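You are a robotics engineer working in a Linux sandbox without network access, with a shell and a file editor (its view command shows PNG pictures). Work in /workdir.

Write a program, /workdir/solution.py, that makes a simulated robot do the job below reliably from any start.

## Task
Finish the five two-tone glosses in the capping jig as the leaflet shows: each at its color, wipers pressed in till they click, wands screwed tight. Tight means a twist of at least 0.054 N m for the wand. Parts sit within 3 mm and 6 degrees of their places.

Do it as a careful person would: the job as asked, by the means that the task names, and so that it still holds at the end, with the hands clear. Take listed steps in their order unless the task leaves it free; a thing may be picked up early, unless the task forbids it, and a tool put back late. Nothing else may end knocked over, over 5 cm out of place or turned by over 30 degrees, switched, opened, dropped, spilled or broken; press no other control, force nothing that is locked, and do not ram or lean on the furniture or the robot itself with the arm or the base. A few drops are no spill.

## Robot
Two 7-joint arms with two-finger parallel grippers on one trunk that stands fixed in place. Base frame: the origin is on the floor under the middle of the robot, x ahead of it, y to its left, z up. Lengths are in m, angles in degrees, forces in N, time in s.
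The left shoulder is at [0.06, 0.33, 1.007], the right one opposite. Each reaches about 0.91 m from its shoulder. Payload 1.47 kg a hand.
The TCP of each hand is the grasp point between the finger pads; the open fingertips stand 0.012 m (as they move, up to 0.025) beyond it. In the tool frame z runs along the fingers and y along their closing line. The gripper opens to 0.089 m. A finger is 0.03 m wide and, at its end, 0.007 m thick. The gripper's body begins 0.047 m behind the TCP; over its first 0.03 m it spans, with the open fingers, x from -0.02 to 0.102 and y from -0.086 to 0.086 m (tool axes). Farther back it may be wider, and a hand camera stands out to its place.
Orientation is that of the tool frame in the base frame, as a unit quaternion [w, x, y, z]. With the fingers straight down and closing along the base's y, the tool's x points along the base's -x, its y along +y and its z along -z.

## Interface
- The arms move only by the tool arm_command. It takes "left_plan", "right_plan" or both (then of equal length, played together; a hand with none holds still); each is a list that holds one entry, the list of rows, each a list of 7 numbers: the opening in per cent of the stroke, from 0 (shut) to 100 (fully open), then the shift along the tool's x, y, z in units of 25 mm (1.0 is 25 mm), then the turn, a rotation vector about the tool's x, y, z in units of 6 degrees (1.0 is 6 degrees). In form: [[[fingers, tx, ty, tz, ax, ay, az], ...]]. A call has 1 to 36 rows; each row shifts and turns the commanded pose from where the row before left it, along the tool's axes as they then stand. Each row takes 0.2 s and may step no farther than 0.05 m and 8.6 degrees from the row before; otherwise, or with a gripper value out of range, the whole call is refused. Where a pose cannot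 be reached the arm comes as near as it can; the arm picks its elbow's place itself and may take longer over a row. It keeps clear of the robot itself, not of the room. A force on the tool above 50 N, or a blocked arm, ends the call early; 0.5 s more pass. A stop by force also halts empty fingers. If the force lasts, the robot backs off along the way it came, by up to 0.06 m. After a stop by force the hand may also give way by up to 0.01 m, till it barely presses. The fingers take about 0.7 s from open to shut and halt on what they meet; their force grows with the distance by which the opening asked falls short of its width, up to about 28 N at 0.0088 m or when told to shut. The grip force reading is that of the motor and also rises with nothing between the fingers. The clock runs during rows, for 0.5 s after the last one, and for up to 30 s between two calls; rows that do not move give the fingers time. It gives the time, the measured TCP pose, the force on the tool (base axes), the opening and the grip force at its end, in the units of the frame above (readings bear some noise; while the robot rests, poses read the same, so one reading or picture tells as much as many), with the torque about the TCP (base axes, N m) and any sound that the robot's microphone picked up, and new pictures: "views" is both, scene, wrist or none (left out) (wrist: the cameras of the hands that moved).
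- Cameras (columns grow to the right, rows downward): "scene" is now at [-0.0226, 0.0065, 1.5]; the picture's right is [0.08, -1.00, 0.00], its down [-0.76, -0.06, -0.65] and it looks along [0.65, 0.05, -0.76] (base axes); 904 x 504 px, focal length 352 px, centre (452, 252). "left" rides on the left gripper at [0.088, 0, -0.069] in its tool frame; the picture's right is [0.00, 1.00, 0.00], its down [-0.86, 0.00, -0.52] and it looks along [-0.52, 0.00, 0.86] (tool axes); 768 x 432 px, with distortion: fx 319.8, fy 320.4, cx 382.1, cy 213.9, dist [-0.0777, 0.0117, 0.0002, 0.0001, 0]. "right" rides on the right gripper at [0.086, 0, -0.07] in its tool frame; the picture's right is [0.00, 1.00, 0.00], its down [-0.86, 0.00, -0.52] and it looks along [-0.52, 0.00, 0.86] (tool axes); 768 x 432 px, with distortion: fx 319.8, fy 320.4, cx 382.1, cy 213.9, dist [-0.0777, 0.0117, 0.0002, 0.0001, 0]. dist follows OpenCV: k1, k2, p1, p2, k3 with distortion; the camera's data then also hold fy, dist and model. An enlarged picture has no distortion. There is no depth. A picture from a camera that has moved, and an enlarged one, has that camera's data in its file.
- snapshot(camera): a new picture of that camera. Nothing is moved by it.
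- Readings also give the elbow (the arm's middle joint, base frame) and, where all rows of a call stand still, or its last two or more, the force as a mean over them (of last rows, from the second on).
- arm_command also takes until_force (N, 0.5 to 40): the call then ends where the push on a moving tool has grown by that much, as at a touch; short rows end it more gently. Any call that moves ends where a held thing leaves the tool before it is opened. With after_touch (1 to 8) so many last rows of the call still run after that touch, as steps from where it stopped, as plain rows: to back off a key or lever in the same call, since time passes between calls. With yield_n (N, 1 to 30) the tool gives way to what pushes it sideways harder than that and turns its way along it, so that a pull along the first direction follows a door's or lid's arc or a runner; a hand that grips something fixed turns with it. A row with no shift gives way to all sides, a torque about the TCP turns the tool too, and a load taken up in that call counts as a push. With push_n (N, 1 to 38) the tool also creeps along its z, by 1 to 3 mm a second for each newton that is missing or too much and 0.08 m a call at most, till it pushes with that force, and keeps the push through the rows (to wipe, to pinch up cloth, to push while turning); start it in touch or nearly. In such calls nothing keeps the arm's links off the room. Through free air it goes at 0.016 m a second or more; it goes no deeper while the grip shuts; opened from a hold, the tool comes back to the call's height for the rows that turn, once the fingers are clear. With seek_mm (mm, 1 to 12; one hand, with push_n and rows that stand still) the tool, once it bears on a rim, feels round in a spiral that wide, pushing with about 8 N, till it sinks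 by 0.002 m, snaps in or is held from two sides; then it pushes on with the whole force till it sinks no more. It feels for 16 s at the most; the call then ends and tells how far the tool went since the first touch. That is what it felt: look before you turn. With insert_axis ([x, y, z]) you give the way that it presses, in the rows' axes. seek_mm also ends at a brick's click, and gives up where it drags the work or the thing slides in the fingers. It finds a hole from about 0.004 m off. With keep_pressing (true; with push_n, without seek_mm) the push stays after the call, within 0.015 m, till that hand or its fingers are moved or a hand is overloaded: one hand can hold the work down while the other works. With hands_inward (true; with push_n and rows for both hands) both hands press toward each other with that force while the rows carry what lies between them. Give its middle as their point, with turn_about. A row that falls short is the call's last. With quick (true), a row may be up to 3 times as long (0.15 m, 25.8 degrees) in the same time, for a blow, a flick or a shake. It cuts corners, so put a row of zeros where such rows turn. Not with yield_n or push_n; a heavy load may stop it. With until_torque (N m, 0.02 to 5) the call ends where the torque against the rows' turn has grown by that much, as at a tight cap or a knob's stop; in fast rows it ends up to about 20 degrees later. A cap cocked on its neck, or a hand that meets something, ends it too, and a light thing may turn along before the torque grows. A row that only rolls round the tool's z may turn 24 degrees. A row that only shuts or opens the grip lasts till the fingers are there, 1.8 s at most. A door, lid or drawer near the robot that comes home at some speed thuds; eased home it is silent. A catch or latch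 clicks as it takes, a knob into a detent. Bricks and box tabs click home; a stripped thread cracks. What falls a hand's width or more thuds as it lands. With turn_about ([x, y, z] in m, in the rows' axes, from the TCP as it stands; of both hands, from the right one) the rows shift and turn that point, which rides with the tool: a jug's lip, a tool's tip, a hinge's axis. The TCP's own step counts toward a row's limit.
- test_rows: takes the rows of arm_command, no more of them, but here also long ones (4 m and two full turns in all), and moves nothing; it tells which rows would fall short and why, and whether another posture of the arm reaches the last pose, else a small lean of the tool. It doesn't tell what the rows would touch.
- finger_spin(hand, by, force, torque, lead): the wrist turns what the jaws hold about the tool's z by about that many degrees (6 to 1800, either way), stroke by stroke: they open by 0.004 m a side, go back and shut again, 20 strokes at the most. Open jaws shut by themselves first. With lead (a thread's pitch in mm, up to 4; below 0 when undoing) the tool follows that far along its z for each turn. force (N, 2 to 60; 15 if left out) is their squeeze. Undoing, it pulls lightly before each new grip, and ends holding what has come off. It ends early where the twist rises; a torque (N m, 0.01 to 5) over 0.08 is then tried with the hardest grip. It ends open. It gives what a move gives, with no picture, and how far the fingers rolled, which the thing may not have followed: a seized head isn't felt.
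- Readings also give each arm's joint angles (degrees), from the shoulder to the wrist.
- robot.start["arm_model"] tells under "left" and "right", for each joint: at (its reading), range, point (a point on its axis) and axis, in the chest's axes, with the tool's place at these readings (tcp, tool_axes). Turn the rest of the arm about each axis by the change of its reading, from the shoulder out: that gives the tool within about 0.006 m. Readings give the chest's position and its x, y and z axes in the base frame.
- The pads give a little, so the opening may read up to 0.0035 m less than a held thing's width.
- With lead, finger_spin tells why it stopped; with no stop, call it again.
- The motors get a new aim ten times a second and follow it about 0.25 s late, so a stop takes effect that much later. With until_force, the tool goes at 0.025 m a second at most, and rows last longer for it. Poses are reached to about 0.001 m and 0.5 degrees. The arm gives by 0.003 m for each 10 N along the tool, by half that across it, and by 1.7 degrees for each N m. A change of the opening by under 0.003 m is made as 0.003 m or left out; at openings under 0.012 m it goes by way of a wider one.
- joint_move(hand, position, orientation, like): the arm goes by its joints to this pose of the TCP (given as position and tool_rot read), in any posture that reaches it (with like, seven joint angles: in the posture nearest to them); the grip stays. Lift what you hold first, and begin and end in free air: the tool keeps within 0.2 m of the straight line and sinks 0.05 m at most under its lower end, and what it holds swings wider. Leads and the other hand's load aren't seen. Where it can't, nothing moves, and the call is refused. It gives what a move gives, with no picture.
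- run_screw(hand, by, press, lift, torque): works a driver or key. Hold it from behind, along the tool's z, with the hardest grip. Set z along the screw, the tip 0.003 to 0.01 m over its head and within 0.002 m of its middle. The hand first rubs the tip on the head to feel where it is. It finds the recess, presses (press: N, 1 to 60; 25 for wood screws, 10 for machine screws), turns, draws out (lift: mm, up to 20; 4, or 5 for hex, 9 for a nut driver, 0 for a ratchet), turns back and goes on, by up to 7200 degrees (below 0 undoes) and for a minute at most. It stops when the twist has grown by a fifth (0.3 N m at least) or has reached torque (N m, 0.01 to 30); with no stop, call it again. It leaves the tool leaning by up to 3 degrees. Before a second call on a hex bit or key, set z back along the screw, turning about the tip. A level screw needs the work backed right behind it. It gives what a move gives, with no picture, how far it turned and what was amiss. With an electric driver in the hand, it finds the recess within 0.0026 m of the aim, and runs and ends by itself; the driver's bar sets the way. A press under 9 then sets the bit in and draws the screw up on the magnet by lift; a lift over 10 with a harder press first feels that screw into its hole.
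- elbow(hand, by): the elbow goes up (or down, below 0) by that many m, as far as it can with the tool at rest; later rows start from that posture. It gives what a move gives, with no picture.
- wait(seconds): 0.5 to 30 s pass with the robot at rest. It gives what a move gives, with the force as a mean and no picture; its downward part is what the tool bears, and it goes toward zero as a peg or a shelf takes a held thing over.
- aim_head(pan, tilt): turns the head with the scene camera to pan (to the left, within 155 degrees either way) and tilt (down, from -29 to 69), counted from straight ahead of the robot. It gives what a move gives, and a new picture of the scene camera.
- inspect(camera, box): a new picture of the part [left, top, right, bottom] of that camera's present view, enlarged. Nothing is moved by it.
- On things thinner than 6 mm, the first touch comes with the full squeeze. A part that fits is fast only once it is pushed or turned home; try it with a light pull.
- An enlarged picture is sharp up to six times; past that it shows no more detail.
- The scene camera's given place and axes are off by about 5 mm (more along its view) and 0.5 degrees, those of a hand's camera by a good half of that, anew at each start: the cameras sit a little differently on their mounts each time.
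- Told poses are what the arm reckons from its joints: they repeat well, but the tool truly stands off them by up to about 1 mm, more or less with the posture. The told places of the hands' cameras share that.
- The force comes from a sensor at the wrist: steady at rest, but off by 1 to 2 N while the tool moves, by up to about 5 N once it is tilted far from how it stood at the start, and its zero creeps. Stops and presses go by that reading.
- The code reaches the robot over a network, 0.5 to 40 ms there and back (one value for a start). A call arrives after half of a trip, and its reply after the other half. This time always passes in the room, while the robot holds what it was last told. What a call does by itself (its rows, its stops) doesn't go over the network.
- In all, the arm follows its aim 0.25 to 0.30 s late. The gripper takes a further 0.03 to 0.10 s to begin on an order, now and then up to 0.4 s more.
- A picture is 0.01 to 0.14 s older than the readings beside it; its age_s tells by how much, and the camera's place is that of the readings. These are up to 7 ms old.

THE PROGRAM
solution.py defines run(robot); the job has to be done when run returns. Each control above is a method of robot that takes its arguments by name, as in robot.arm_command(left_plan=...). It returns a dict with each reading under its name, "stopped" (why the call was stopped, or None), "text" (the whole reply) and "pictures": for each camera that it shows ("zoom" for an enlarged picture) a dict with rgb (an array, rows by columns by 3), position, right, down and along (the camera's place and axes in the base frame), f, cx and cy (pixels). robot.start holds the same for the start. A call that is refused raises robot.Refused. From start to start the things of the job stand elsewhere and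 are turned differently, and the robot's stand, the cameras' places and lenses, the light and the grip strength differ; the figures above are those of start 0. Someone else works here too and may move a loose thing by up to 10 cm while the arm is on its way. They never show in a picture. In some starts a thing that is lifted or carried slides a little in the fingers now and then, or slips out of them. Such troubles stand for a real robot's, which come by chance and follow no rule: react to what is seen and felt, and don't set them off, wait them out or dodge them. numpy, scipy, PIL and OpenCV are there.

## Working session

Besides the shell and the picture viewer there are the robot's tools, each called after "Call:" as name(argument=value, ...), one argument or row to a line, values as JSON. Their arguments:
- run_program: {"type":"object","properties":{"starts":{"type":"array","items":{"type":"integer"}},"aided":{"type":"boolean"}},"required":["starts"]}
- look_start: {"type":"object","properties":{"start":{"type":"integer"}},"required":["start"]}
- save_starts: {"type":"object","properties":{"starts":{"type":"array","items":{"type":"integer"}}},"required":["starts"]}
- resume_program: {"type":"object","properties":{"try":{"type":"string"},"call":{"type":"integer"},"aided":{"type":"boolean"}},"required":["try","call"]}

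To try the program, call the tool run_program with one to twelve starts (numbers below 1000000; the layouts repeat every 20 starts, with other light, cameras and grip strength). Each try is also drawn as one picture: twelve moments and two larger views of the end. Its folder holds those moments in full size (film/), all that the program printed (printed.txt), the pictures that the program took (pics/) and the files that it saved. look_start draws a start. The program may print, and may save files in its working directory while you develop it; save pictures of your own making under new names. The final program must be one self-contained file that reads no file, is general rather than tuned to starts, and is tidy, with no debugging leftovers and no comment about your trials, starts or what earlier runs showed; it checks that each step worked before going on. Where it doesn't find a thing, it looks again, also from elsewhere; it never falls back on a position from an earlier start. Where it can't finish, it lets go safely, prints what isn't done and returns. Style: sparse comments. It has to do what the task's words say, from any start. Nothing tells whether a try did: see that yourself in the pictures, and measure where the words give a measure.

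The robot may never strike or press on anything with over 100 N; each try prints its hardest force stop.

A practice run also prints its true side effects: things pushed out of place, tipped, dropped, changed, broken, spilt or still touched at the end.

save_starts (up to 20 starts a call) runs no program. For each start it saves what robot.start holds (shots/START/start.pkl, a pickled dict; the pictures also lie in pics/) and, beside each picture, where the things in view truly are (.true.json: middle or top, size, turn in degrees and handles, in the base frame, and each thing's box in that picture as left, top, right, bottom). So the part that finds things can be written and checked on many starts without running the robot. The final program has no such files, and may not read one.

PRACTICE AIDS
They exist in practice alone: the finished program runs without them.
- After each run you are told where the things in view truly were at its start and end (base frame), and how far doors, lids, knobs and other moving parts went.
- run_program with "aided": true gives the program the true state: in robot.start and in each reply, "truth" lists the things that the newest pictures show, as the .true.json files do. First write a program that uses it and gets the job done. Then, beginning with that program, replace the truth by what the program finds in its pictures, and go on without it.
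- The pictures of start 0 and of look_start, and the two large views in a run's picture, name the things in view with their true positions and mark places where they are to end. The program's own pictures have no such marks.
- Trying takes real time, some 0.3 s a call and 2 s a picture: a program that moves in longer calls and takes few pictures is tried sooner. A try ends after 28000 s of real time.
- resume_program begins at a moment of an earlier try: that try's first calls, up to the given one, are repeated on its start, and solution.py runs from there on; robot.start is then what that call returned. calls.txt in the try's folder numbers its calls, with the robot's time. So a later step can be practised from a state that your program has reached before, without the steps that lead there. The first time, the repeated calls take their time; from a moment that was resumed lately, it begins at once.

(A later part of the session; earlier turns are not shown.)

```bash
cd /workdir && cut -c1-215 runs/013_start6/log.txt | grep -v "genexpr\|inspect\|home_in" | awk 'NR>20' | grep -v "pick/move n=[24] \|pick/travel\|insert/move n=[23] " | sed 's/stopped in row/STOP/; s/(left hand).*//; s/(right hand): the force[^H]*//' | cut -c1-190
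```

```text
       fit match_colours/survey/find_parts/locate barrel_outline p=[531.3 349.1 834.4] yaw=-14.1 tilt=0.0 share=0.80 moved=[0.1 0.1 0. ] err=[-0.7 -0.9 -0.6] dyaw=-0.1 truetilt=0
       fit match_colours/survey/find_parts/locate barrel_outline p=[547.5 440.  834.4] yaw=-17.7 tilt=0.0 share=0.75 moved=[-0.2 -0.1  0. ] err=[-0.5 -1.  -0.6] dyaw=0.3 truetilt=0
       fit match_colours/survey/find_parts/locate barrel_outline p=[515.8 399.  834.4] yaw=-5.8 tilt=0.0 share=0.80 moved=[ 0.1 -0.1  0. ] err=[-0.2 -1.  -0.6] dyaw=0.2 truetilt=0
  22 t=38 l match_colours/survey/open_to n=1  p=[ 615.7  429.5 1059.6] h=-0.2 l=12.1 gap=30.4 gf=0.1 F=[0.0, -0.3, -0.1] Tz=0.01   
       fit pick/locate barrel_outline p=[532.  349.6 834.4] yaw=-14.0 tilt=0.0 share=0.86 moved=[-0.1 -0.3  0. ] err=[-0.  -0.4 -0.6] dyaw=0.0 truetilt=0
  27 t=45 l pick/move n=9 {'until_force': 4} p=[532.3 348.8 825.4] h=-14.4 l=0.2 gap=30.4 gf=0.1 F=[-0.1, 0.2, 0.0] Tz=0.0   
  28 t=46 l pick/open_to n=1  p=[532.3 348.9 825.5] h=-14.4 l=0.2 gap=23.9 gf=28.1 F=[-0.1, 0.2, 0.1] Tz=0.01   
  30 t=51 l insert/aim_at/travel/move n=15  p=[624.8 199.4 867.2] h=-0.6 l=0.3 gap=23.9 gf=28.4 F=[0.1, 0.0, -0.2] Tz=0.0   
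       fit insert/aim_at/fit_held barrel_outline p=[623.8 199.4 875.8] yaw=-0.2 tilt=0.3 share=0.74 moved=[-0.5 -0.1 -0.3] err=[-0.2 -0.6 -1.2] dyaw=0.8 truetilt=1
       fit insert/aim_at/fit_held barrel_outline p=[623.3 199.4 875.5] yaw=-0.2 tilt=0.7 share=0.76 moved=[ 2.  -0.1  1.4] err=[-0.7 -0.6 -1.5] dyaw=0.8 truetilt=1
       HELD barrel was=[-0.5  0.  -8.9] change=[-0.5  0.1  0.3] turn=[ 0.   0.3 -0. ]
       fit insert/aim_at/fit_jig jig_outline p=[624.9 149.2 792.8] yaw=-0.1 tilt=0.0 share=0.88 moved=[-0.3 -0.2 -0.6] err=[-0.1 -0.8 -1.2] dyaw=-0.1 truetilt=0
  35 t=56 l insert/move n=11 {'until_force': 4} p=[626.4 199.5 853.9] h=-0.6 l=0.4 gap=23.9 gf=27.8 F=[0.0, -0.1, 0.1] Tz=0.01 STOP 4 
  37 t=59 l insert/aim_at/travel/move n=9  p=[625.8 199.5 867.6] h=-0.2 l=0.5 gap=23.9 gf=27.7 F=[0.0, 0.1, -0.3] Tz=0.02   
       fit insert/aim_at/fit_held barrel_outline p=[624.7 199.5 873.5] yaw=0.1 tilt=0.4 share=0.82 moved=[-0.1 -0.  -2.7] err=[-0.3 -0.5 -1.5] dyaw=1.1 truetilt=0
       fit insert/aim_at/fit_held barrel_outline p=[624.7 199.5 873.5] yaw=0.1 tilt=0.4 share=0.82 moved=[1.4 0.  1.2] err=[-0.3 -0.5 -1.5] dyaw=1.1 truetilt=0
       HELD barrel was=[-1.   0.1 -8.7] change=[-0.1 -0.   2.7] turn=[ 0.  -0.3  0. ]
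       fit insert/aim_at/fit_jig jig_outline p=[624.6 149.  793. ] yaw=-0.2 tilt=0.0 share=0.89 moved=[-0.5 -0.4 -0.5] err=[-0.4 -1.  -1. ] dyaw=-0.2 truetilt=0
  42 t=66 l insert/move n=11 {'until_force': 4} p=[625.7 199.4 833.9] h=-0.7 l=0.3 gap=23.9 gf=27.3 F=[0.0, 0.0, 0.2] Tz=0.02 STOP 11 
  43 t=67 l insert/open_to n=1  p=[625.6 199.5 833.8] h=-0.7 l=0.3 gap=31.3 gf=0.1 F=[-0.2, 0.1, -0.3] Tz=0.01   
       fit pick/locate barrel_outline p=[516.2 399.1 834.4] yaw=-6.5 tilt=0.0 share=0.89 moved=[-0.4  0.1  0. ] err=[ 0.2 -0.9 -0.6] dyaw=-0.5 truetilt=0
  48 t=75 l pick/move n=9 {'until_force': 4} p=[516.  399.  824.9] h=-6.4 l=0.1 gap=31.3 gf=0.0 F=[0.2, 0.5, 0.0] Tz=0.01   
  49 t=76 l pick/open_to n=1  p=[516.1 398.9 825.1] h=-6.4 l=0.0 gap=23.9 gf=27.6 F=[0.3, 0.3, 0.3] Tz=0.01   
  51 t=82 l insert/aim_at/travel/move n=19  p=[625.5  99.  866.4] h=-0.0 l=0.2 gap=23.9 gf=27.7 F=[0.2, 0.0, -0.4] Tz=0.0   
       fit insert/aim_at/fit_held barrel_outline p=[624.8  99.  875.4] yaw=-0.1 tilt=0.2 share=0.85 moved=[-0.7 -0.  -0.3] err=[-0.2 -0.  -0.6] dyaw=-0.1 truetilt=0
       fit insert/aim_at/fit_held barrel_outline p=[624.8  99.  875.4] yaw=-0.1 tilt=0.3 share=0.85 moved=[ 0.8 -0.   0.6] err=[-0.2 -0.  -0.6] dyaw=-0.1 truetilt=0
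       HELD barrel was=[ 0.   0.  -9.3] change=[-0.7  0.   0.3] turn=[ 0.   0.3 -0. ]
       fit insert/aim_at/fit_jig jig_outline p=[625.  149.4 793.2] yaw=-0.1 tilt=0.0 share=0.79 moved=[0.6 0.1 0.7] err=[ 0.  -0.6 -0.8] dyaw=-0.1 truetilt=0
  56 t=88 l insert/move n=11 {'until_force': 4} p=[625.4  98.9 830.9] h=-0.0 l=0.2 gap=23.9 gf=28.2 F=[0.2, 0.3, 0.2] Tz=0.02 STOP 11 
  57 t=89 l insert/open_to n=1  p=[625.3  98.9 830.9] h=-0.0 l=0.2 gap=31.3 gf=0.1 F=[-0.1, 0.3, -0.1] Tz=0.02   
       fit pick/locate barrel_outline p=[548.1 440.2 834.4] yaw=-18.1 tilt=0.0 share=0.88 moved=[-0.1  0.3  0. ] err=[ 0.1 -0.8 -0.6] dyaw=-0.1 truetilt=0
  62 t=98 l pick/move n=9 {'until_force': 4} p=[548.  440.5 825.1] h=-18.2 l=0.3 gap=31.3 gf=0.2 F=[0.3, -0.1, -0.1] Tz=0.02   
  63 t=99 l pick/open_to n=1  p=[548.3 440.5 826. ] h=-18.2 l=0.3 gap=23.9 gf=27.7 F=[0.3, 0.0, -0.1] Tz=0.02   
  65 t=104 l insert/aim_at/travel/move n=15  p=[625.3 249.4 868. ] h=-0.3 l=0.3 gap=23.9 gf=27.9 F=[-0.2, 0.2, -0.2] Tz=0.01   
       fit insert/aim_at/fit_held barrel_outline p=[624.6 249.3 877.6] yaw=-0.3 tilt=0.5 share=0.27 moved=[-0.6 -0.1  1.2] err=[-0.4 -0.7  7.6] dyaw=-0.3 truetilt=2
       fit insert/aim_at/fit_held barrel_outline p=[625.4 249.5 867.6] yaw=-0.3 tilt=1.6 share=0.80 moved=[0.2 0.1 0.2] err=[ 0.4 -0.5 -2.4] dyaw=-0.3 truetilt=2
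       HELD barrel was=[-0.1  0.  -8.4] change=[ 0.2 -0.1  8.8] turn=[-0.  -1.7 -0. ]
       fit insert/aim_at/fit_jig jig_outline p=[624.9 149.1 793.2] yaw=-0.1 tilt=0.0 share=0.79 moved=[-0.3 -0.3 -0.2] err=[-0.1 -0.9 -0.8] dyaw=-0.1 truetilt=0
  70 t=109 l insert/move n=11 {'until_force': 4} p=[625.3 249.  862.6] h=0.2 l=1.8 gap=23.9 gf=28.2 F=[-0.6, 0.2, 0.1] Tz=0.02 STOP 4 
  72 t=112 l insert/aim_at/travel/move n=9  p=[625.  249.4 877.1] h=-0.3 l=1.8 gap=23.9 gf=27.6 F=[0.1, 0.0, -0.4] Tz=0.01   
       fit insert/aim_at/fit_held barrel_outline p=[625.  249.5 876.6] yaw=-0.3 tilt=0.1 share=0.76 moved=[-0.1  0.1 -0.1] err=[-1.  -0.5 -1.4] dyaw=-0.3 truetilt=1
       fit insert/aim_at/fit_held barrel_outline p=[625.  249.5 876.6] yaw=-0.3 tilt=0.1 share=0.76 moved=[-0.1  0.1 -0.1] err=[-1.  -0.5 -1.4] dyaw=-0.3 truetilt=1
       HELD barrel was=[ 0.1 -0.1  0.4] change=[-0.2 -0.1  0.1] turn=[-0.   0.1 -0. ]
       fit insert/aim_at/fit_jig jig_outline p=[624.7 149.2 793.1] yaw=-0.1 tilt=0.0 share=0.77 moved=[-0.4 -0.1 -0.3] err=[-0.3 -0.8 -0.9] dyaw=-0.1 truetilt=0
  77 t=119 l insert/move n=11 {'until_force': 4} p=[625.  249.7 840.2] h=-0.3 l=1.8 gap=23.9 gf=27.4 F=[-0.2, -0.1, 0.4] Tz=0.02 STOP 11 
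  78 t=120 l insert/open_to n=1  p=[624.9 249.8 840.1] h=-0.3 l=1.8 gap=31.3 gf=0.1 F=[-0.1, -0.2, -0.1] Tz=0.01   
       fit pick/locate barrel_outline p=[532.1 489.7 834.4] yaw=-2.4 tilt=0.0 share=0.85 moved=[0.1 0.2 0. ] err=[ 0.1 -0.3 -0.6] dyaw=-0.4 truetilt=0
  83 t=128 l pick/move n=9 {'until_force': 4} p=[531.8 489.6 825.3] h=-2.5 l=0.3 gap=31.3 gf=0.0 F=[0.0, -0.2, 0.0] Tz=0.01   
  84 t=129 l pick/open_to n=1  p=[531.9 489.5 825.5] h=-2.5 l=0.3 gap=23.9 gf=27.6 F=[0.1, -0.2, 0.2] Tz=0.01   
  86 t=135 l insert/aim_at/travel/move n=22  p=[625.6  49.3 867. ] h=-0.0 l=0.4 gap=23.9 gf=27.7 F=[0.1, 0.0, -0.6] Tz=0.01   
       fit insert/aim_at/fit_held barrel_outline p=[625.2  49.3 875.8] yaw=0.1 tilt=0.3 share=0.87 moved=[-0.6 -0.1 -0.1] err=[-0.8 -0.7 -1.2] dyaw=0.1 truetilt=0
       fit insert/aim_at/fit_held barrel_outline p=[624.8  49.3 875.5] yaw=0.1 tilt=0.6 share=0.86 moved=[ 2.  -0.   1.6] err=[-1.2 -0.7 -1.5] dyaw=0.1 truetilt=0
       HELD barrel was=[ 0.1  0.  -8.9] change=[-0.6  0.1  0.1] turn=[ 0.   0.3 -0. ]
       fit insert/aim_at/fit_jig jig_outline p=[624.9 149.3 792.8] yaw=-0.1 tilt=0.0 share=0.76 moved=[ 0.5 -0.8  0.3] err=[-0.1 -0.7 -1.2] dyaw=-0.1 truetilt=0
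  91 t=142 l insert/move n=11 {'until_force': 4} p=[625.1  49.3 831.3] h=-0.0 l=0.5 gap=23.9 gf=28.5 F=[-0.2, -0.2, 0.4] Tz=0.0 STOP 11 
  92 t=143 l insert/open_to n=1  p=[625.1  49.4 831.2] h=-0.0 l=0.5 gap=31.3 gf=0.1 F=[0.0, 0.1, 0.0] Tz=0.01   
       fit pick/locate barrel_outline p=[563.9 530.7 834.4] yaw=-9.9 tilt=0.0 share=0.86 moved=[-0.5 -0.1  0. ] err=[-0.1 -1.3 -0.6] dyaw=0.1 truetilt=0
  97 t=152 l pick/move n=9 {'until_force': 4} p=[564.1 530.6 825.1] h=-9.9 l=0.2 gap=31.3 gf=0.1 F=[-0.1, -0.1, -0.2] Tz=0.01   
  98 t=153 l pick/open_to n=1  p=[564.2 530.5 825.3] h=-10.0 l=0.2 gap=23.9 gf=27.8 F=[0.0, -0.2, 0.0] Tz=0.01   
 100 t=159 l insert/aim_at/travel/move n=21  p=[626.3 149.6 867.2] h=-0.0 l=0.3 gap=23.9 gf=28.4 F=[-0.3, 0.2, -0.2] Tz=0.01   
       fit insert/aim_at/fit_held barrel_outline p=[625.4 149.6 875.8] yaw=0.1 tilt=0.2 share=0.88 moved=[-0.6 -0.1 -0.5] err=[-0.6 -0.4 -1.2] dyaw=0.1 truetilt=0
       fit insert/aim_at/fit_held barrel_outline p=[625.4 149.6 875.8] yaw=0.1 tilt=0.2 share=0.88 moved=[-0.6 -0.1 -0.5] err=[-0.6 -0.4 -1.2] dyaw=0.1 truetilt=0
       HELD barrel was=[-0.3  0.  -9.1] change=[-0.6  0.1  0.5] turn=[ 0.   0.3 -0. ]
       fit insert/aim_at/fit_jig jig_outline p=[625.  149.2 793. ] yaw=-0.1 tilt=0.0 share=0.64 moved=[-0.1  0.5 -0.4] err=[-0.  -0.8 -1. ] dyaw=-0.1 truetilt=0
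 105 t=164 l insert/move n=11 {'until_force': 4} p=[626.1 148.8 853.8] h=0.0 l=0.6 gap=23.9 gf=28.2 F=[-0.2, 0.2, -0.2] Tz=0.01 STOP 4 
 107 t=168 l insert/aim_at/travel/move n=9  p=[625.6 150.  867.3] h=-0.5 l=0.3 gap=23.9 gf=27.7 F=[0.3, 0.1, -0.4] Tz=0.01   
       fit insert/aim_at/fit_held barrel_outline p=[624.7 149.9 875.9] yaw=-0.4 tilt=0.3 share=0.87 moved=[ 0. -0.  0.] err=[-0.3 -0.1 -1.1] dyaw=0.6 truetilt=0
       fit insert/aim_at/fit_held barrel_outline p=[624.7 149.9 875.9] yaw=-0.4 tilt=0.3 share=0.87 moved=[ 0. -0.  0.] err=[-0.3 -0.1 -1.1] dyaw=0.6 truetilt=0
       HELD barrel was=[-0.9  0.1 -8.6] change=[ 0.  0. -0.] turn=[ 0.  0. -0.]
       fit insert/aim_at/fit_jig jig_outline p=[625.  149.3 793. ] yaw=-0.0 tilt=0.0 share=0.64 moved=[ 0.6 -0.1  0.6] err=[-0.  -0.7 -1. ] dyaw=-0.0 truetilt=0
 112 t=173 l insert/move n=11 {'until_force': 4} p=[625.6 149.8 853.5] h=-0.0 l=0.3 gap=23.9 gf=28.5 F=[-0.1, 0.2, -0.5] Tz=0.02 STOP 4 
 114 t=176 l insert/aim_at/travel/move n=9  p=[625.6 149.6 867.6] h=-0.5 l=0.6 gap=23.9 gf=28.3 F=[0.1, -0.1, -0.6] Tz=0.01   
       fit insert/aim_at/fit_held barrel_outline p=[624.8 149.5 876.3] yaw=-0.4 tilt=0.4 share=0.89 moved=[0. 0. 0.] err=[-0.2 -0.5 -0.7] dyaw=0.6 truetilt=1
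       fit insert/aim_at/fit_held barrel_outline p=[624.8 149.5 876.3] yaw=-0.4 tilt=0.4 share=0.89 moved=[0. 0. 0.] err=[-0.2 -0.5 -0.7] dyaw=0.6 truetilt=1
       HELD barrel was=[-0.9  0.1 -8.6] change=[ 0. -0. -0.] turn=[ 0. -0.  0.]
       fit insert/aim_at/fit_jig jig_outline p=[624.9 149.4 793.2] yaw=0.0 tilt=0.0 share=0.64 moved=[-0.3 -0.  -0.2] err=[-0.1 -0.6 -0.8] dyaw=0.0 truetilt=0
 119 t=182 l insert/move n=11 {'until_force': 4} p=[625.2 149.6 831.4] h=-0.2 l=0.3 gap=23.9 gf=28.1 F=[0.5, 0.0, 0.2] Tz=0.02 STOP 11 
 120 t=184 l insert/open_to n=1  p=[625.2 149.6 831.3] h=-0.2 l=0.3 gap=31.3 gf=0.1 F=[0.4, 0.2, 0.1] Tz=0.01   
 121 t=188 l use/park/travel/move n=18  p=[ 359.7  359.5 1079.6] h=0.3 l=0.2 gap=31.3 gf=0.0 F=[0.0, -0.2, -0.1] Tz=0.02   
 122 t=193 r calibrate/stand_at/travel/move n=22  p=[534.  151.2 849.3] h=0.0 l=30.9 gap=88.8 gf=0.1 F=[0.1, -0.3, -0.4] Tz=0.03   
 123 t=194 r calibrate/calibrate n=6  p=[534.  151.2 849.5] h=0.0 l=30.9 gap=88.8 gf=0.1 F=[0.0, -0.3, -0.4] Tz=0.03   
 126 t=197 r calibrate/calibrate n=6  p=[533.9 151.3 849.5] h=0.0 l=30.9 gap=50.0 gf=0.0 F=[0.2, -0.3, -0.3] Tz=0.03   
 128 t=199 r calibrate/calibrate n=6  p=[533.9 151.3 849.5] h=0.0 l=30.9 gap=19.9 gf=0.0 F=[0.1, -0.1, -0.3] Tz=0.02   
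       fit calibrate/calibrate <lambda> p=[-0.2 -2.8  1.3] yaw=0.1 tilt=0.3 share=0.99 moved=[ 0.8  0.2 -0.4] 
       fit fit_jig jig_outline p=[625.1 150.6 794.1] yaw=-0.1 tilt=0.0 share=0.70 moved=[-0.1  0.3 -0.6] err=[0.1 0.6 0.1] dyaw=-0.1 truetilt=0
 131 t=202 r pick/survey/open_to n=1  p=[533.9 151.3 849.5] h=0.0 l=30.9 gap=88.8 gf=0.0 F=[0.2, -0.3, -0.5] Tz=0.03   
 132 t=205 r pick/survey/travel/move n=16  p=[ 565.4 -150.   959.3] h=-0.1 l=12.1 gap=88.8 gf=0.0 F=[0.2, -0.1, 0.0] Tz=0.01   
       fit pick/survey/find_parts/locate wiper_outline p=[ 530.9 -205.6  780.1] yaw=-0.0 tilt=0.0 share=0.74 moved=[0.4 0.1 0. ] err=[0.9 0.4 0.1] dyaw=-0.0 truetilt=0
       fit pick/survey/find_parts/locate wiper_outline p=[ 531.2 -159.6  780.1] yaw=-0.0 tilt=0.0 share=0.73 moved=[0.3 0.2 0. ] err=[0.2 0.4 0.1] dyaw=-0.0 truetilt=0
       fit pick/survey/find_parts/locate wiper_outline p=[ 530.5 -251.6  780.1] yaw=-0.0 tilt=0.0 share=0.75 moved=[0.1 0.1 0. ] err=[0.5 0.4 0.1] dyaw=-0.0 truetilt=0
       fit pick/survey/find_parts/locate wiper_outline p=[ 531.5 -113.6  780.1] yaw=-0.0 tilt=0.0 share=0.76 moved=[ 0.6 -0.4  0. ] err=[0.5 0.4 0.1] dyaw=-0.0 truetilt=0
       fit pick/survey/find_parts/locate wiper_outline p=[531.8 -67.6 780.1] yaw=-0.0 tilt=0.0 share=0.78 moved=[ 0.4 -0.3  0. ] err=[0.8 0.4 0.1] dyaw=-0.0 truetilt=0
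 134 t=207 r pick/survey/open_to n=1  p=[ 565.4 -149.9  959.3] h=-0.1 l=12.1 gap=26.5 gf=0.0 F=[0.0, -0.1, -0.2] Tz=0.01   
       fit pick/locate wiper_outline p=[531.7 -67.8 780.1] yaw=-0.0 tilt=0.0 share=0.99 moved=[-0.1 -0.2  0. ] err=[0.7 0.2 0.1] dyaw=-0.0 truetilt=0
 139 t=214 r pick/move n=6 {'until_force': 4} p=[526.5 -70.7 797.9] h=29.0 l=30.9 gap=26.5 gf=0.1 F=[1.0, 0.0, -0.3] Tz=0.05   
 140 t=215 r pick/open_to n=1  p=[526.5 -70.7 797.9] h=29.0 l=30.9 gap=16.8 gf=27.7 F=[1.0, -0.1, -0.2] Tz=0.05   
 142 t=220 r insert/aim_at/travel/move n=17  p=[608.4 232.7 886.4] h=45.6 l=30.9 gap=16.8 gf=28.2 F=[1.4, 0.0, -0.4] Tz=0.08   
       fit insert/aim_at/fit_held wiper_outline p=[612.6 237.1 868.4] yaw=45.7 tilt=0.1 share=0.75 moved=[ 0.1  0.1 -0.2] err=[-0.4  0.1 -0.6] dyaw=29.7 truetilt=0
       fit insert/aim_at/fit_held wiper_outline p=[612.7 237.3 868.2] yaw=45.7 tilt=10.0 share=0.67 moved=[0.4 0.4 2.1] err=[-0.3  0.3 -0.8] dyaw=29.7 truetilt=0
       HELD wiper was=[-4.   0.  18.3] change=[-0.  -0.   0.3] turn=[ 0. -0.  0.]
       fit insert/aim_at/locate neck_outline p=[625.  250.3 841.1] yaw=-0.1 tilt=0.0 share=0.77 moved=[-0.2 -0.3  0. ] err=[-0.   0.3  0.1] dyaw=-0.1 truetilt=0
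 147 t=226 r insert/move n=6 {'until_force': 4} p=[620.6 245.5 866.8] h=45.6 l=31.0 gap=16.8 gf=27.4 F=[1.2, -0.1, 0.8] Tz=0.08   
 148 t=226 r insert/open_to n=1  p=[620.6 245.5 866.6] h=45.6 l=31.0 gap=26.9 gf=0.0 F=[1.5, 0.1, -0.2] Tz=0.08   
 149 t=228 r press/move n=3  p=[621.4 245.6 890.8] h=45.6 l=30.9 gap=26.9 gf=0.1 F=[1.4, 0.3, -0.6] Tz=0.06   
 150 t=229 r press/open_to n=1  p=[621.4 245.6 890.9] h=45.6 l=30.9 gap=5.7 gf=0.1 F=[1.3, 0.1, -0.3] Tz=0.07   
 151 t=230 r press/move n=2  p=[623.3 248.7 887.1] h=46.0 l=30.9 gap=5.7 gf=0.1 F=[1.1, 0.1, -0.3] Tz=0.06   
 152 t=232 r press/move n=8 {'until_force': 3} p=[623.9 248.9 873.6] h=46.0 l=30.9 gap=5.3 gf=0.1 F=[0.9, 0.1, 0.5] Tz=0.04 STOP 8 
 153 t=237 r press/move n=22 {'until_force': 17} p=[624.5 249.8 872.8] h=45.8 l=31.6 gap=5.3 gf=0.3 F=[-1.3, -2.3, 11.0] Tz=0.05   
 154 t=241 r press/move n=22 {'until_force': 8} p=[624.2 249.6 872.4] h=45.8 l=31.4 gap=5.3 gf=0.0 F=[0.9, -0.2, 1.6] Tz=0.07 STOP 17 HEARD snap 
 155 t=242 r press/move n=2  p=[622.9 248.3 890.9] h=45.8 l=30.8 gap=5.7 gf=0.2 F=[1.4, -0.1, -0.5] Tz=0.08   
 156 t=243 r pick/open_to n=1  p=[623.4 248.3 891.1] h=45.8 l=30.8 gap=26.9 gf=0.1 F=[1.2, 0.1, -0.4] Tz=0.06   
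       fit pick/locate wiper_outline p=[ 531.5 -113.8  780.1] yaw=-0.0 tilt=0.0 share=0.89 moved=[ 0.  -0.2  0. ] err=[0.5 0.2 0.1] dyaw=-0.0 truetilt=0
 161 t=251 r pick/move n=6 {'until_force': 4} p=[ 528.6 -115.3  798.4] h=24.6 l=22.0 gap=26.9 gf=0.0 F=[0.5, 0.1, -0.3] Tz=0.02   
 162 t=252 r pick/open_to n=1  p=[ 528.6 -115.3  798.4] h=24.6 l=22.0 gap=16.8 gf=28.0 F=[0.5, 0.0, -0.3] Tz=0.03   
 164 t=257 r insert/aim_at/travel/move n=16  p=[609.3 185.3 888.1] h=42.9 l=22.2 gap=16.8 gf=28.2 F=[0.6, 0.1, -0.2] Tz=0.02   
       fit insert/aim_at/fit_held wiper_outline p=[611.4 187.6 869.5] yaw=43.0 tilt=0.3 share=0.83 moved=[-0.2 -0.1 -0.3] err=[-0.6  0.6 -0.5] dyaw=25.0 truetilt=1
       fit insert/aim_at/fit_held wiper_outline p=[611.3 187.5 869.1] yaw=43.0 tilt=1.3 share=0.79 moved=[-0.3 -0.2 -0.7] err=[-0.7  0.5 -0.9] dyaw=25.0 truetilt=1
       HELD wiper was=[-3.8  0.  18.2] change=[-0.3 -0.   0.2] turn=[-0.  -0.4  0. ]
       fit insert/aim_at/locate neck_outline p=[624.6 200.7 841.1] yaw=-0.1 tilt=0.0 share=0.64 moved=[-0.   0.1  0. ] err=[-0.4  0.7  0.1] dyaw=0.9 truetilt=0
 169 t=262 r insert/move n=6 {'until_force': 4} p=[622.1 198.9 867. ] h=43.4 l=22.5 gap=16.8 gf=27.8 F=[0.8, 0.1, 0.0] Tz=0.04   
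 170 t=263 r insert/open_to n=1  p=[622.1 198.9 867. ] h=43.4 l=22.5 gap=26.5 gf=0.0 F=[0.7, 0.0, -0.2] Tz=0.04   
 171 t=264 r press/move n=3  p=[622.6 198.1 891.9] h=43.4 l=22.5 gap=26.5 gf=0.1 F=[0.9, -0.2, -0.4] Tz=0.05   
 172 t=266 r press/open_to n=1  p=[622.7 198.1 891.9] h=43.4 l=22.5 gap=5.3 gf=0.0 F=[0.9, -0.2, -0.3] Tz=0.05   
 173 t=267 r press/move n=2  p=[626.2 202.6 887.2] h=43.4 l=20.8 gap=5.3 gf=0.1 F=[0.6, 0.0, -0.1] Tz=0.03   
 174 t=269 r press/move n=8 {'until_force': 3} p=[626.9 202.3 872.8] h=43.4 l=20.8 gap=3.6 gf=0.4 F=[0.6, -0.2, 0.9] Tz=0.03 STOP 7 
 175 t=274 r press/move n=22 {'until_force': 17} p=[627.6 203.2 872. ] h=43.4 l=21.5 gap=3.6 gf=0.1 F=[0.4, -1.2, 9.4] Tz=0.04   
 176 t=277 r press/move n=22 {'until_force': 8} p=[627.4 202.9 871.7] h=43.5 l=21.1 gap=3.2 gf=0.1 F=[0.7, 0.4, 1.0] Tz=0.02 STOP 16 HEARD snap 
 177 t=279 r press/move n=3  p=[625.9 202.6 890.9] h=42.9 l=20.7 gap=5.3 gf=0.1 F=[0.7, 0.1, -0.3] Tz=0.04   
 178 t=280 r pick/open_to n=1  p=[626.  202.6 891.4] h=42.9 l=20.7 gap=27.3 gf=0.1 F=[0.7, 0.1, -0.2] Tz=0.03   
       fit pick/locate wiper_outline p=[ 530.9 -159.8  780.1] yaw=-0.0 tilt=0.0 share=0.87 moved=[ 0.4 -0.2  0. ] err=[-0.1  0.2  0.1] dyaw=-0.0 truetilt=0
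 183 t=288 r pick/move n=6 {'until_force': 4} p=[ 528.5 -160.8  798.8] h=19.6 l=20.1 gap=27.3 gf=0.1 F=[0.4, -0.2, -0.3] Tz=0.03   
 184 t=289 r pick/open_to n=1  p=[ 528.4 -160.8  798.7] h=19.6 l=20.1 gap=16.4 gf=27.3 F=[0.3, -0.3, -0.1] Tz=0.02   
 186 t=294 r insert/aim_at/travel/move n=16  p=[609.1 137.3 888. ] h=40.2 l=20.3 gap=16.4 gf=27.8 F=[0.7, -0.1, -0.3] Tz=0.04   
       fit insert/aim_at/fit_held wiper_outline p=[611.  139.1 869.1] yaw=40.5 tilt=0.4 share=0.82 moved=[-0.1 -0.1 -0.4] err=[ 0.   0.1 -0.9] dyaw=19.5 truetilt=1
       fit insert/aim_at/fit_held wiper_outline p=[611.  139.1 868.9] yaw=40.5 tilt=1.1 share=0.81 moved=[0.1 0.1 0.7] err=[-0.   0.1 -1.1] dyaw=19.5 truetilt=1
       HELD wiper was=[-3.8  0.  18.4] change=[-0.3 -0.   0.3] turn=[-0.  -0.6  0. ]
       fit insert/aim_at/locate neck_outline p=[624.9 151.  841.1] yaw=-0.1 tilt=0.0 share=0.78 moved=[-0.1 -0.1  0. ] err=[-0.1  1.   0.1] dyaw=-0.1 truetilt=0
 191 t=299 r insert/move n=5 {'until_force': 4} p=[622.8 148.5 867.5] h=40.2 l=20.8 gap=16.4 gf=28.1 F=[0.8, 0.1, -0.2] Tz=0.04   
 192 t=300 r insert/open_to n=1  p=[622.8 148.6 867.4] h=40.2 l=20.8 gap=26.5 gf=0.0 F=[0.9, 0.1, -0.2] Tz=0.04   
 193 t=301 r press/move n=3  p=[622.4 148.7 892.5] h=40.2 l=20.8 gap=26.5 gf=0.1 F=[0.7, 0.1, -0.3] Tz=0.03   
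 194 t=302 r press/open_to n=1  p=[623.2 149.4 892.4] h=40.2 l=20.8 gap=4.8 gf=0.0 F=[0.8, 0.1, -0.3] Tz=0.04   
 195 t=304 r press/move n=2  p=[630.1 155.5 886.8] h=40.3 l=13.2 gap=4.8 gf=0.1 F=[0.2, -0.1, 0.1] Tz=0.01   
 196 t=306 r press/move n=8 {'until_force': 3} p=[630.6 155.8 871.7] h=40.3 l=13.1 gap=2.3 gf=0.1 F=[0.4, 0.0, 0.6] Tz=0.01 STOP 8 
 197 t=311 r press/move n=22 {'until_force': 17} p=[631.8 156.6 870.5] h=40.3 l=13.6 gap=2.3 gf=0.1 F=[-2.5, -2.4, 12.5] Tz=0.01   
 198 t=314 r press/move n=22 {'until_force': 8} p=[631.4 156.2 870.6] h=40.1 l=13.4 gap=2.1 gf=0.1 F=[-0.2, -0.3, 2.8] Tz=0.01 STOP 16 HEARD snap 
 199 t=316 r press/move n=3  p=[629.1 155.4 889.1] h=40.7 l=12.9 gap=4.8 gf=0.0 F=[0.4, -0.1, -0.1] Tz=0.02   
 200 t=317 r pick/open_to n=1  p=[629.1 155.4 889.1] h=40.7 l=12.9 gap=26.9 gf=0.0 F=[0.4, 0.0, -0.1] Tz=0.01   
       fit pick/locate wiper_outline p=[ 530.9 -205.7  780.1] yaw=-0.0 tilt=0.0 share=0.92 moved=[ 0.  -0.1  0. ] err=[0.9 0.3 0.1] dyaw=-0.0 truetilt=0
 205 t=325 r pick/move n=6 {'until_force': 4} p=[ 528.3 -207.   798.5] h=15.0 l=20.1 gap=26.9 gf=0.0 F=[0.5, 0.0, 0.0] Tz=0.02   
 206 t=326 r pick/open_to n=1  p=[ 528.2 -206.8  798.5] h=14.9 l=20.1 gap=16.4 gf=27.5 F=[0.2, 0.4, 0.0] Tz=0.02   
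 208 t=331 r insert/aim_at/travel/move n=16  p=[608.5  87.6 886.9] h=37.4 l=20.2 gap=16.4 gf=27.4 F=[0.7, 0.1, -0.3] Tz=0.03   
       fit insert/aim_at/fit_held wiper_outline p=[610.3  89.1 868.5] yaw=37.3 tilt=0.5 share=0.85 moved=[-0.5 -0.3 -0.1] err=[-0.7  0.1 -0.5] dyaw=15.3 truetilt=1
       fit insert/aim_at/fit_held wiper_outline p=[610.2  89.1 868.2] yaw=37.4 tilt=1.3 share=0.84 moved=[0.3 0.3 1.2] err=[-0.8  0.1 -0.8] dyaw=15.4 truetilt=1
       HELD wiper was=[-3.6  0.  18.2] change=[-0.5 -0.  -0.1] turn=[ 0.  -0.4  0. ]
       fit insert/aim_at/locate neck_outline p=[625.4 100.4 841.1] yaw=-0.0 tilt=0.0 share=0.72 moved=[-0.1 -0.2  0. ] err=[0.4 0.4 0.1] dyaw=-0.0 truetilt=0
 213 t=336 r insert/move n=5 {'until_force': 4} p=[623.7  98.8 866.8] h=37.6 l=20.3 gap=16.4 gf=28.0 F=[0.4, 0.3, 0.8] Tz=0.03   
 214 t=337 r insert/open_to n=1  p=[623.8  98.6 866.5] h=37.6 l=20.3 gap=26.5 gf=0.0 F=[0.7, -0.1, -0.3] Tz=0.03   
 215 t=338 r press/move n=3  p=[623.8  99.2 891.1] h=37.6 l=20.3 gap=26.5 gf=0.1 F=[0.8, 0.0, -0.3] Tz=0.03   
 216 t=339 r press/open_to n=1  p=[623.8  99.3 891.2] h=37.6 l=20.3 gap=4.8 gf=0.0 F=[0.8, -0.1, -0.3] Tz=0.04   
 217 t=340 r press/move n=3  p=[632.8 105.9 885.2] h=37.5 l=6.0 gap=4.8 gf=0.0 F=[0.1, -0.1, 0.0] Tz=0.01   
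 218 t=343 r press/move n=8 {'until_force': 3} p=[633.6 105.6 870.3] h=37.4 l=6.0 gap=2.3 gf=0.1 F=[0.0, 0.0, 0.8] Tz=0.01 STOP 8 
 219 t=348 r press/move n=22 {'until_force': 17} p=[634.6 105.8 869.2] h=37.4 l=6.6 gap=1.3 gf=0.0 F=[-0.4, -1.1, 13.0] Tz=0.01   
 220 t=351 r press/move n=22 {'until_force': 8} p=[634.1 105.7 868.8] h=37.4 l=6.2 gap=1.3 gf=0.1 F=[-0.2, -0.2, 2.7] Tz=0.0 STOP 14 HEARD snap 
 221 t=352 r press/move n=3  p=[632.  105.8 889. ] h=37.4 l=6.2 gap=4.8 gf=0.0 F=[-0.1, 0.2, -0.3] Tz=-0.01   
 222 t=353 r pick/open_to n=1  p=[631.9 106.  889.2] h=37.4 l=6.2 gap=26.9 gf=0.0 F=[-0.1, 0.1, -0.4] Tz=0.0   
       fit pick/locate wiper_outline p=[ 530.7 -251.9  780.1] yaw=-0.0 tilt=0.0 share=0.90 moved=[ 0.2 -0.3  0. ] err=[0.7 0.1 0.1] dyaw=-0.0 truetilt=0
 227 t=361 r pick/move n=6 {'until_force': 4} p=[ 527.7 -252.9  797.6] h=9.0 l=20.0 gap=26.9 gf=0.0 F=[0.0, 0.0, -0.2] Tz=0.01   
 228 t=362 r pick/open_to n=1  p=[ 528.4 -251.6  798.6] h=9.6 l=20.0 gap=16.8 gf=28.0 F=[-0.2, 0.8, 0.1] Tz=0.01   
 230 t=367 r insert/aim_at/travel/move n=16  p=[607.8  39.3 886.7] h=34.0 l=20.2 gap=16.8 gf=28.3 F=[0.4, 0.0, -0.4] Tz=0.02   
       fit insert/aim_at/fit_held wiper_outline p=[609.2  40.3 868.3] yaw=33.8 tilt=0.2 share=0.57 moved=[-0.4 -0.3  0. ] err=[-0.8  0.3 -1.7] dyaw=11.8 truetilt=4
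       fit insert/aim_at/fit_held wiper_outline p=[608.9  40.2 867.4] yaw=33.8 tilt=1.7 share=0.64 moved=[0.1 0.1 0.6] err=[-1.1  0.2 -2.6] dyaw=11.8 truetilt=4
       HELD wiper was=[-4.2  0.  18.1] change=[-1.1 -0.   0.5] turn=[ 0.  -1.9 -0. ]
       fit insert/aim_at/locate neck_outline p=[625.4  50.8 841.1] yaw=-0.0 tilt=0.0 share=0.78 moved=[-0.1 -0.3  0. ] err=[0.4 0.8 0.1] dyaw=-0.0 truetilt=0
 235 t=372 r insert/move n=5 {'until_force': 4} p=[623.9  49.8 867.6] h=33.9 l=21.7 gap=16.8 gf=27.6 F=[0.5, -0.2, 0.5] Tz=0.03   
 236 t=373 r insert/open_to n=1  p=[623.8  49.8 867.5] h=33.9 l=21.7 gap=26.5 gf=0.0 F=[0.5, 0.0, 0.0] Tz=0.03   
 237 t=374 r press/move n=3  p=[623.2  49.2 892.2] h=33.9 l=21.7 gap=26.5 gf=0.1 F=[0.5, 0.1, -0.4] Tz=0.02   
 238 t=375 r press/open_to n=1  p=[624.   50.1 892.2] h=33.9 l=21.7 gap=5.3 gf=0.1 F=[0.5, -0.1, -0.4] Tz=0.02   
 239 t=376 r press/move n=4  p=[629.5  53.4 884.2] h=34.1 l=3.0 gap=4.8 gf=0.0 F=[-0.5, 0.0, 0.0] Tz=0.0   
 240 t=379 r press/move n=8 {'until_force': 3} p=[629.7  53.5 869.8] h=34.1 l=3.0 gap=2.7 gf=0.2 F=[-0.4, 0.1, 1.2] Tz=0.0 STOP 8 
 241 t=384 r press/move n=22 {'until_force': 17} p=[631.1  54.3 869.8] h=34.1 l=2.9 gap=2.7 gf=0.4 F=[-0.7, -0.3, 2.1] Tz=0.0 STOP 22 
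 242 t=386 r press/move n=22 {'until_force': 8} p=[630.9  54.3 869.7] h=34.1 l=2.9 gap=2.7 gf=0.3 F=[-0.7, -0.1, 1.6] Tz=-0.01 STOP 12 
 243 t=390 r press/move n=22 {'until_force': 8} p=[631.3  54.7 869.7] h=34.1 l=2.9 gap=2.3 gf=0.1 F=[-0.7, -0.1, 1.4] Tz=0.0 STOP 13 
 244 t=390 r press/move n=2  p=[629.1  52.9 888.8] h=34.1 l=3.0 gap=4.8 gf=0.1 F=[-0.1, 0.2, 0.0] Tz=0.0   
```

```bash
cd /workdir && cat src/p1_core.py
```

```text
"""Caps five lip glosses in their jig: barrels by colour, then wipers, then wands."""
import itertools
import math

import cv2
import numpy as np
from scipy.optimize import linear_sum_assignment
from scipy.spatial.transform import Rotation

MM = 0.001
X, Y, UP = np.eye(3)


class Trouble(Exception):
    pass


# ---------------------------------------------------------------- geometry

def turn(rotvec_deg):
    return Rotation.from_rotvec(np.radians(rotvec_deg)).as_matrix()


def rotvec(R):
    return np.degrees(Rotation.from_matrix(R).as_rotvec())


def unit(v):
    return v / np.maximum(np.linalg.norm(v, axis=-1, keepdims=True), 1e-12)


def wrap(angle, period=360.0):
    return (angle + period / 2) % period - period / 2


def bearing(v):
    return math.degrees(math.atan2(v[1], v[0]))


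def apart(a, b):
    return math.hypot(a[0] - b[0], a[1] - b[1])


def level(angle):
    return np.array([math.cos(math.radians(angle)), math.sin(math.radians(angle)), 0.0])


def angle_between(a, b):
    return math.degrees(math.acos(np.clip(unit(a) @ unit(b), -1, 1)))


class Pose:
    def __init__(self, R, p):
        self.R, self.p = np.array(R, float), np.array(p, float)

    def __matmul__(self, other):
        return Pose(self.R @ other.R, self.p + self.R @ other.p)

    def inverse(self):
        return Pose(self.R.T, -self.R.T @ self.p)

    def apply(self, points):
        return points @ self.R.T + self.p

    def shifted(self, shift):
        return Pose(self.R, self.p + shift)

    def turned(self, R, about):
        return Pose(R @ self.R, about + R @ (self.p - about))

    def raised(self, height):
        return self.shifted(UP * height)

    def towards(self, other, share):
        return Pose(self.R @ turn(rotvec(self.R.T @ other.R) * share), self.p + (other.p - self.p) * share)

    @property
    def yaw(self):
        return bearing(self.R[:, 0])


def upright(p, yaw=0.0):
    return Pose(turn(UP * yaw), p)


def facing(heading, lean):
    """Tool axes: fingers down, leaning towards the heading, camera on that side."""
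    return turn(UP * heading) @ turn([0, -lean, 0]) @ np.diag([1.0, -1.0, -1.0])


def fingertip(gap):
    """How far the fingertips stand beyond the TCP; the linkage swings on an arc."""
    return math.sqrt(0.055 ** 2 - (gap / 2 - 0.009) ** 2) - 0.0298


# ---------------------------------------------------------------- pictures

def sample(image, uv):
    flat = uv.reshape(-1, 2).astype(np.float32)
    padded = np.zeros((-(-len(flat) // 1024) * 1024, 2), np.float32)
    padded[:len(flat)] = flat
    out = cv2.remap(image, padded.reshape(-1, 1024, 2), None, cv2.INTER_LINEAR)
    return out.reshape((-1,) + image.shape[2:])[:len(flat)].reshape(uv.shape[:-1] + image.shape[2:])


class View:
    """A picture with the pose of its camera (columns of R: right, down, along)."""

    def __init__(self, picture, camera):
        self.rgb = picture['rgb']
        self.camera = camera
        self.focal = np.array([picture['f'], picture.get('fy', picture['f'])], float)
        self.centre = np.array([picture['cx'], picture['cy']], float) - 0.5
        self.radial = picture['dist'][:2] if 'dist' in picture else (0.0, 0.0)
        self.size = np.array(self.rgb.shape[1::-1])
        self.slope_cache = {}

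    def project(self, points):
        q = (points - self.camera.p) @ self.camera.R
        n = np.clip(q[..., :2] / np.maximum(q[..., 2:], 1e-4), -3, 3)
        r2 = (n * n).sum(-1, keepdims=True)
        return n * (1 + self.radial[0] * r2 + self.radial[1] * r2 * r2) * self.focal + self.centre

    def inside(self, uv, margin=3):
        return ((uv >= margin) & (uv < self.size - margin)).all(-1)

    def pixel_size(self, point):
        return (point - self.camera.p) @ self.camera.R[:, 2] / self.focal[0]

    def colours(self, points):
        return sample(self.rgb, self.project(points)).astype(float)

    def normals(self, points, tangents):
        uv = self.project(points)
        along = unit(self.project(points + 1e-4 * tangents) - uv)
        return uv, np.stack([along[..., 1], -along[..., 0]], -1)

    def slopes(self, blur):
        blur = 2 ** (round(2 * math.log2(max(blur, 1.0))) / 2)
        if blur not in self.slope_cache:
            logs = np.log(self.rgb.astype(np.float32) + 25)
            soft = cv2.GaussianBlur(np.dstack([logs, np.ptp(logs, axis=2)]), (0, 0), blur)
            self.slope_cache[blur] = [cv2.Sobel(soft, cv2.CV_32F, 1 - k, k) * (blur / 3.2) for k in (0, 1)]
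        return self.slope_cache[blur]

    def contrast(self, uv, normals, sign, blur):
        """Step in log colour across an outline. A sign asks for a rise in brightness (1) or saturation (2)
        along the normal, or for a fall if it is negative."""
        gx, gy = (sample(g, uv) for g in self.slopes(blur))
        nx, ny = normals[..., :1], normals[..., 1:]
        across, along = gx * nx + gy * ny, gx * ny - gy * nx
        rise = np.where(np.abs(sign) == 2, across[..., 3], across[..., :3].mean(-1)) * np.sign(sign)
        step = np.where(sign == 0, np.sqrt((across[..., :3] ** 2).mean(-1)), rise)
        return np.maximum(step - np.sqrt((along[..., :3] ** 2).mean(-1)), 0)

    def snap(self, uv, normals, sign, reach):
        """Offset along each normal to the likeliest edge, and that edge's contrast."""
        steps = np.arange(-reach, reach + 0.01, 0.5)
        tangents = np.stack([-normals[:, 1], normals[:, 0]], -1)
        line = uv[:, None] + steps[None, :, None] * normals[:, None]
        profile = sum(self.contrast(line + k * tangents[:, None], normals[:, None], sign[:, None], 1.0)
                      for k in (-2.0, 0.0, 2.0)) / 3
        mid = profile[:, 1:-1]
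        peaks = np.where((mid >= profile[:, :-2]) & (mid >= profile[:, 2:]), mid, 0)
        best = (np.sqrt(peaks) * np.exp(-(steps[1:-1] / reach) ** 2)).argmax(1)
        rows = np.arange(len(uv))
        a, b, c = (profile[rows, best + k] for k in range(3))
        offset = steps[best + 1] + 0.25 * np.clip((c - a) / np.maximum(2 * b - a - c, 1e-6), -2, 2)
        return offset, peaks[rows, best] * self.inside(uv, reach + 3)


# ---------------------------------------------------------------- outline fitting
# An outline is an array of rows (point, tangent, sign) in the frame of its thing.
# A freedom is (shift in m, turn in degrees) per unit, both in the frame of the pictures.

def segment(a, b, count, sign=0):
    a, b = np.array(a, float) * MM, np.array(b, float) * MM
    points = a + (b - a) * ((np.arange(count) + 0.5) / count)[:, None]
    return np.column_stack([points, np.tile(unit(b - a), (count, 1)), np.full(count, sign)])


def arc(radius, z, count, middle=0.0, span=360.0, sign=0):
    t = np.radians(middle + span * ((np.arange(count) + 0.5) / count - 0.5))
    zero = np.zeros(count)
    return np.column_stack([radius * MM * np.cos(t), radius * MM * np.sin(t), zero + z * MM,
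                            -np.sin(t), np.cos(t), zero, zero + sign])


def shifts(*axes):
    return np.array([[*(np.array(a) * MM), 0, 0, 0] for a in axes], float)


def turns(*axes):
    return np.array([[0, 0, 0, *a] for a in axes], float)


def varied(pose, freedoms, amounts):
    twist = np.atleast_2d(amounts) @ freedoms
    return turn(twist[:, 3:]) @ pose.R, pose.p + twist[:, :3]


def placed(outline, R, p):
    flipped = R.transpose(0, 2, 1)
    return outline[:, :3] @ flipped + p[:, None], outline[:, 3:6] @ flipped


def search(sights, pose, freedoms, spans, steps, blur):
    """Best pose on a grid round the given one. Sights are pairs of a view and an outline maker."""
    grid = np.array(list(itertools.product(
        *(np.arange(-round(s / d), round(s / d) + 1) * d for s, d in zip(spans, steps)))))
    score = np.zeros(len(grid))
    for view, shape in sights:
        outline = shape(pose, view.camera.p)
        outline = outline[::max(1, len(outline) // 90)]
        for first in range(0, len(grid), 2000):
            uv, normals = view.normals(*placed(outline, *varied(pose, freedoms, grid[first:first + 2000])))
            step = view.contrast(uv, normals, outline[:, 6], blur / view.pixel_size(pose.p))
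            score[first:first + 2000] += (step / (step + 0.1)).mean(1)
    R, p = varied(pose, freedoms, grid[score.argmax()])
    return Pose(R[0], p[0])


def refine(sights, pose, freedoms, sigmas, reaches=(8, 5, 3, 3, 2), prior=None):
    """Pulls the outline onto the edges. Gives the pose and the share of the outline that lies on one."""
    prior = prior or pose
    count = len(freedoms)
    probes = np.vstack([np.zeros(count), 0.05 * np.eye(count)])
    stiffness = np.diag(1 / np.square(sigmas))
    share = 0.0
    for reach in reaches:
        rows, offsets, steps = [], [], []
        for view, shape in sights:
            outline = shape(pose, view.camera.p)
            uv, normals = view.normals(*placed(outline, *varied(pose, freedoms, probes)))
            seen = view.inside(uv[0], reach + 3)
            if seen.sum() < 12:
                return pose, 0.0
            offset, step = view.snap(uv[0, seen], normals[0, seen], outline[seen, 6], reach)
            rows.append((((uv[1:] - uv[0]) * normals[0]).sum(-1) / 0.05).T[seen])
            offsets.append(offset)
            steps.append(step)
        J, offset, step = np.vstack(rows), np.concatenate(offsets), np.concatenate(steps)
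        away = np.r_[pose.p - prior.p, rotvec(pose.R @ prior.R.T)]
        away = np.linalg.lstsq(freedoms.T, away, rcond=None)[0]
        trust = step ** 2 / (step ** 2 + 0.04 ** 2)
        amounts = np.zeros(count)
        for scale in np.geomspace(reach / 2, 0.6, 5):
            w = trust / (1 + ((offset - J @ amounts) / scale) ** 2) ** 1.5
            amounts = np.linalg.solve((J.T * w) @ J + stiffness, (J.T * w) @ offset - stiffness @ away)
        share = float(np.mean((step > 0.025) & (np.abs(offset - J @ amounts) < 1.2)))
        R, p = varied(pose, freedoms, amounts)
        pose = Pose(R[0], p[0])
    return pose, share
```

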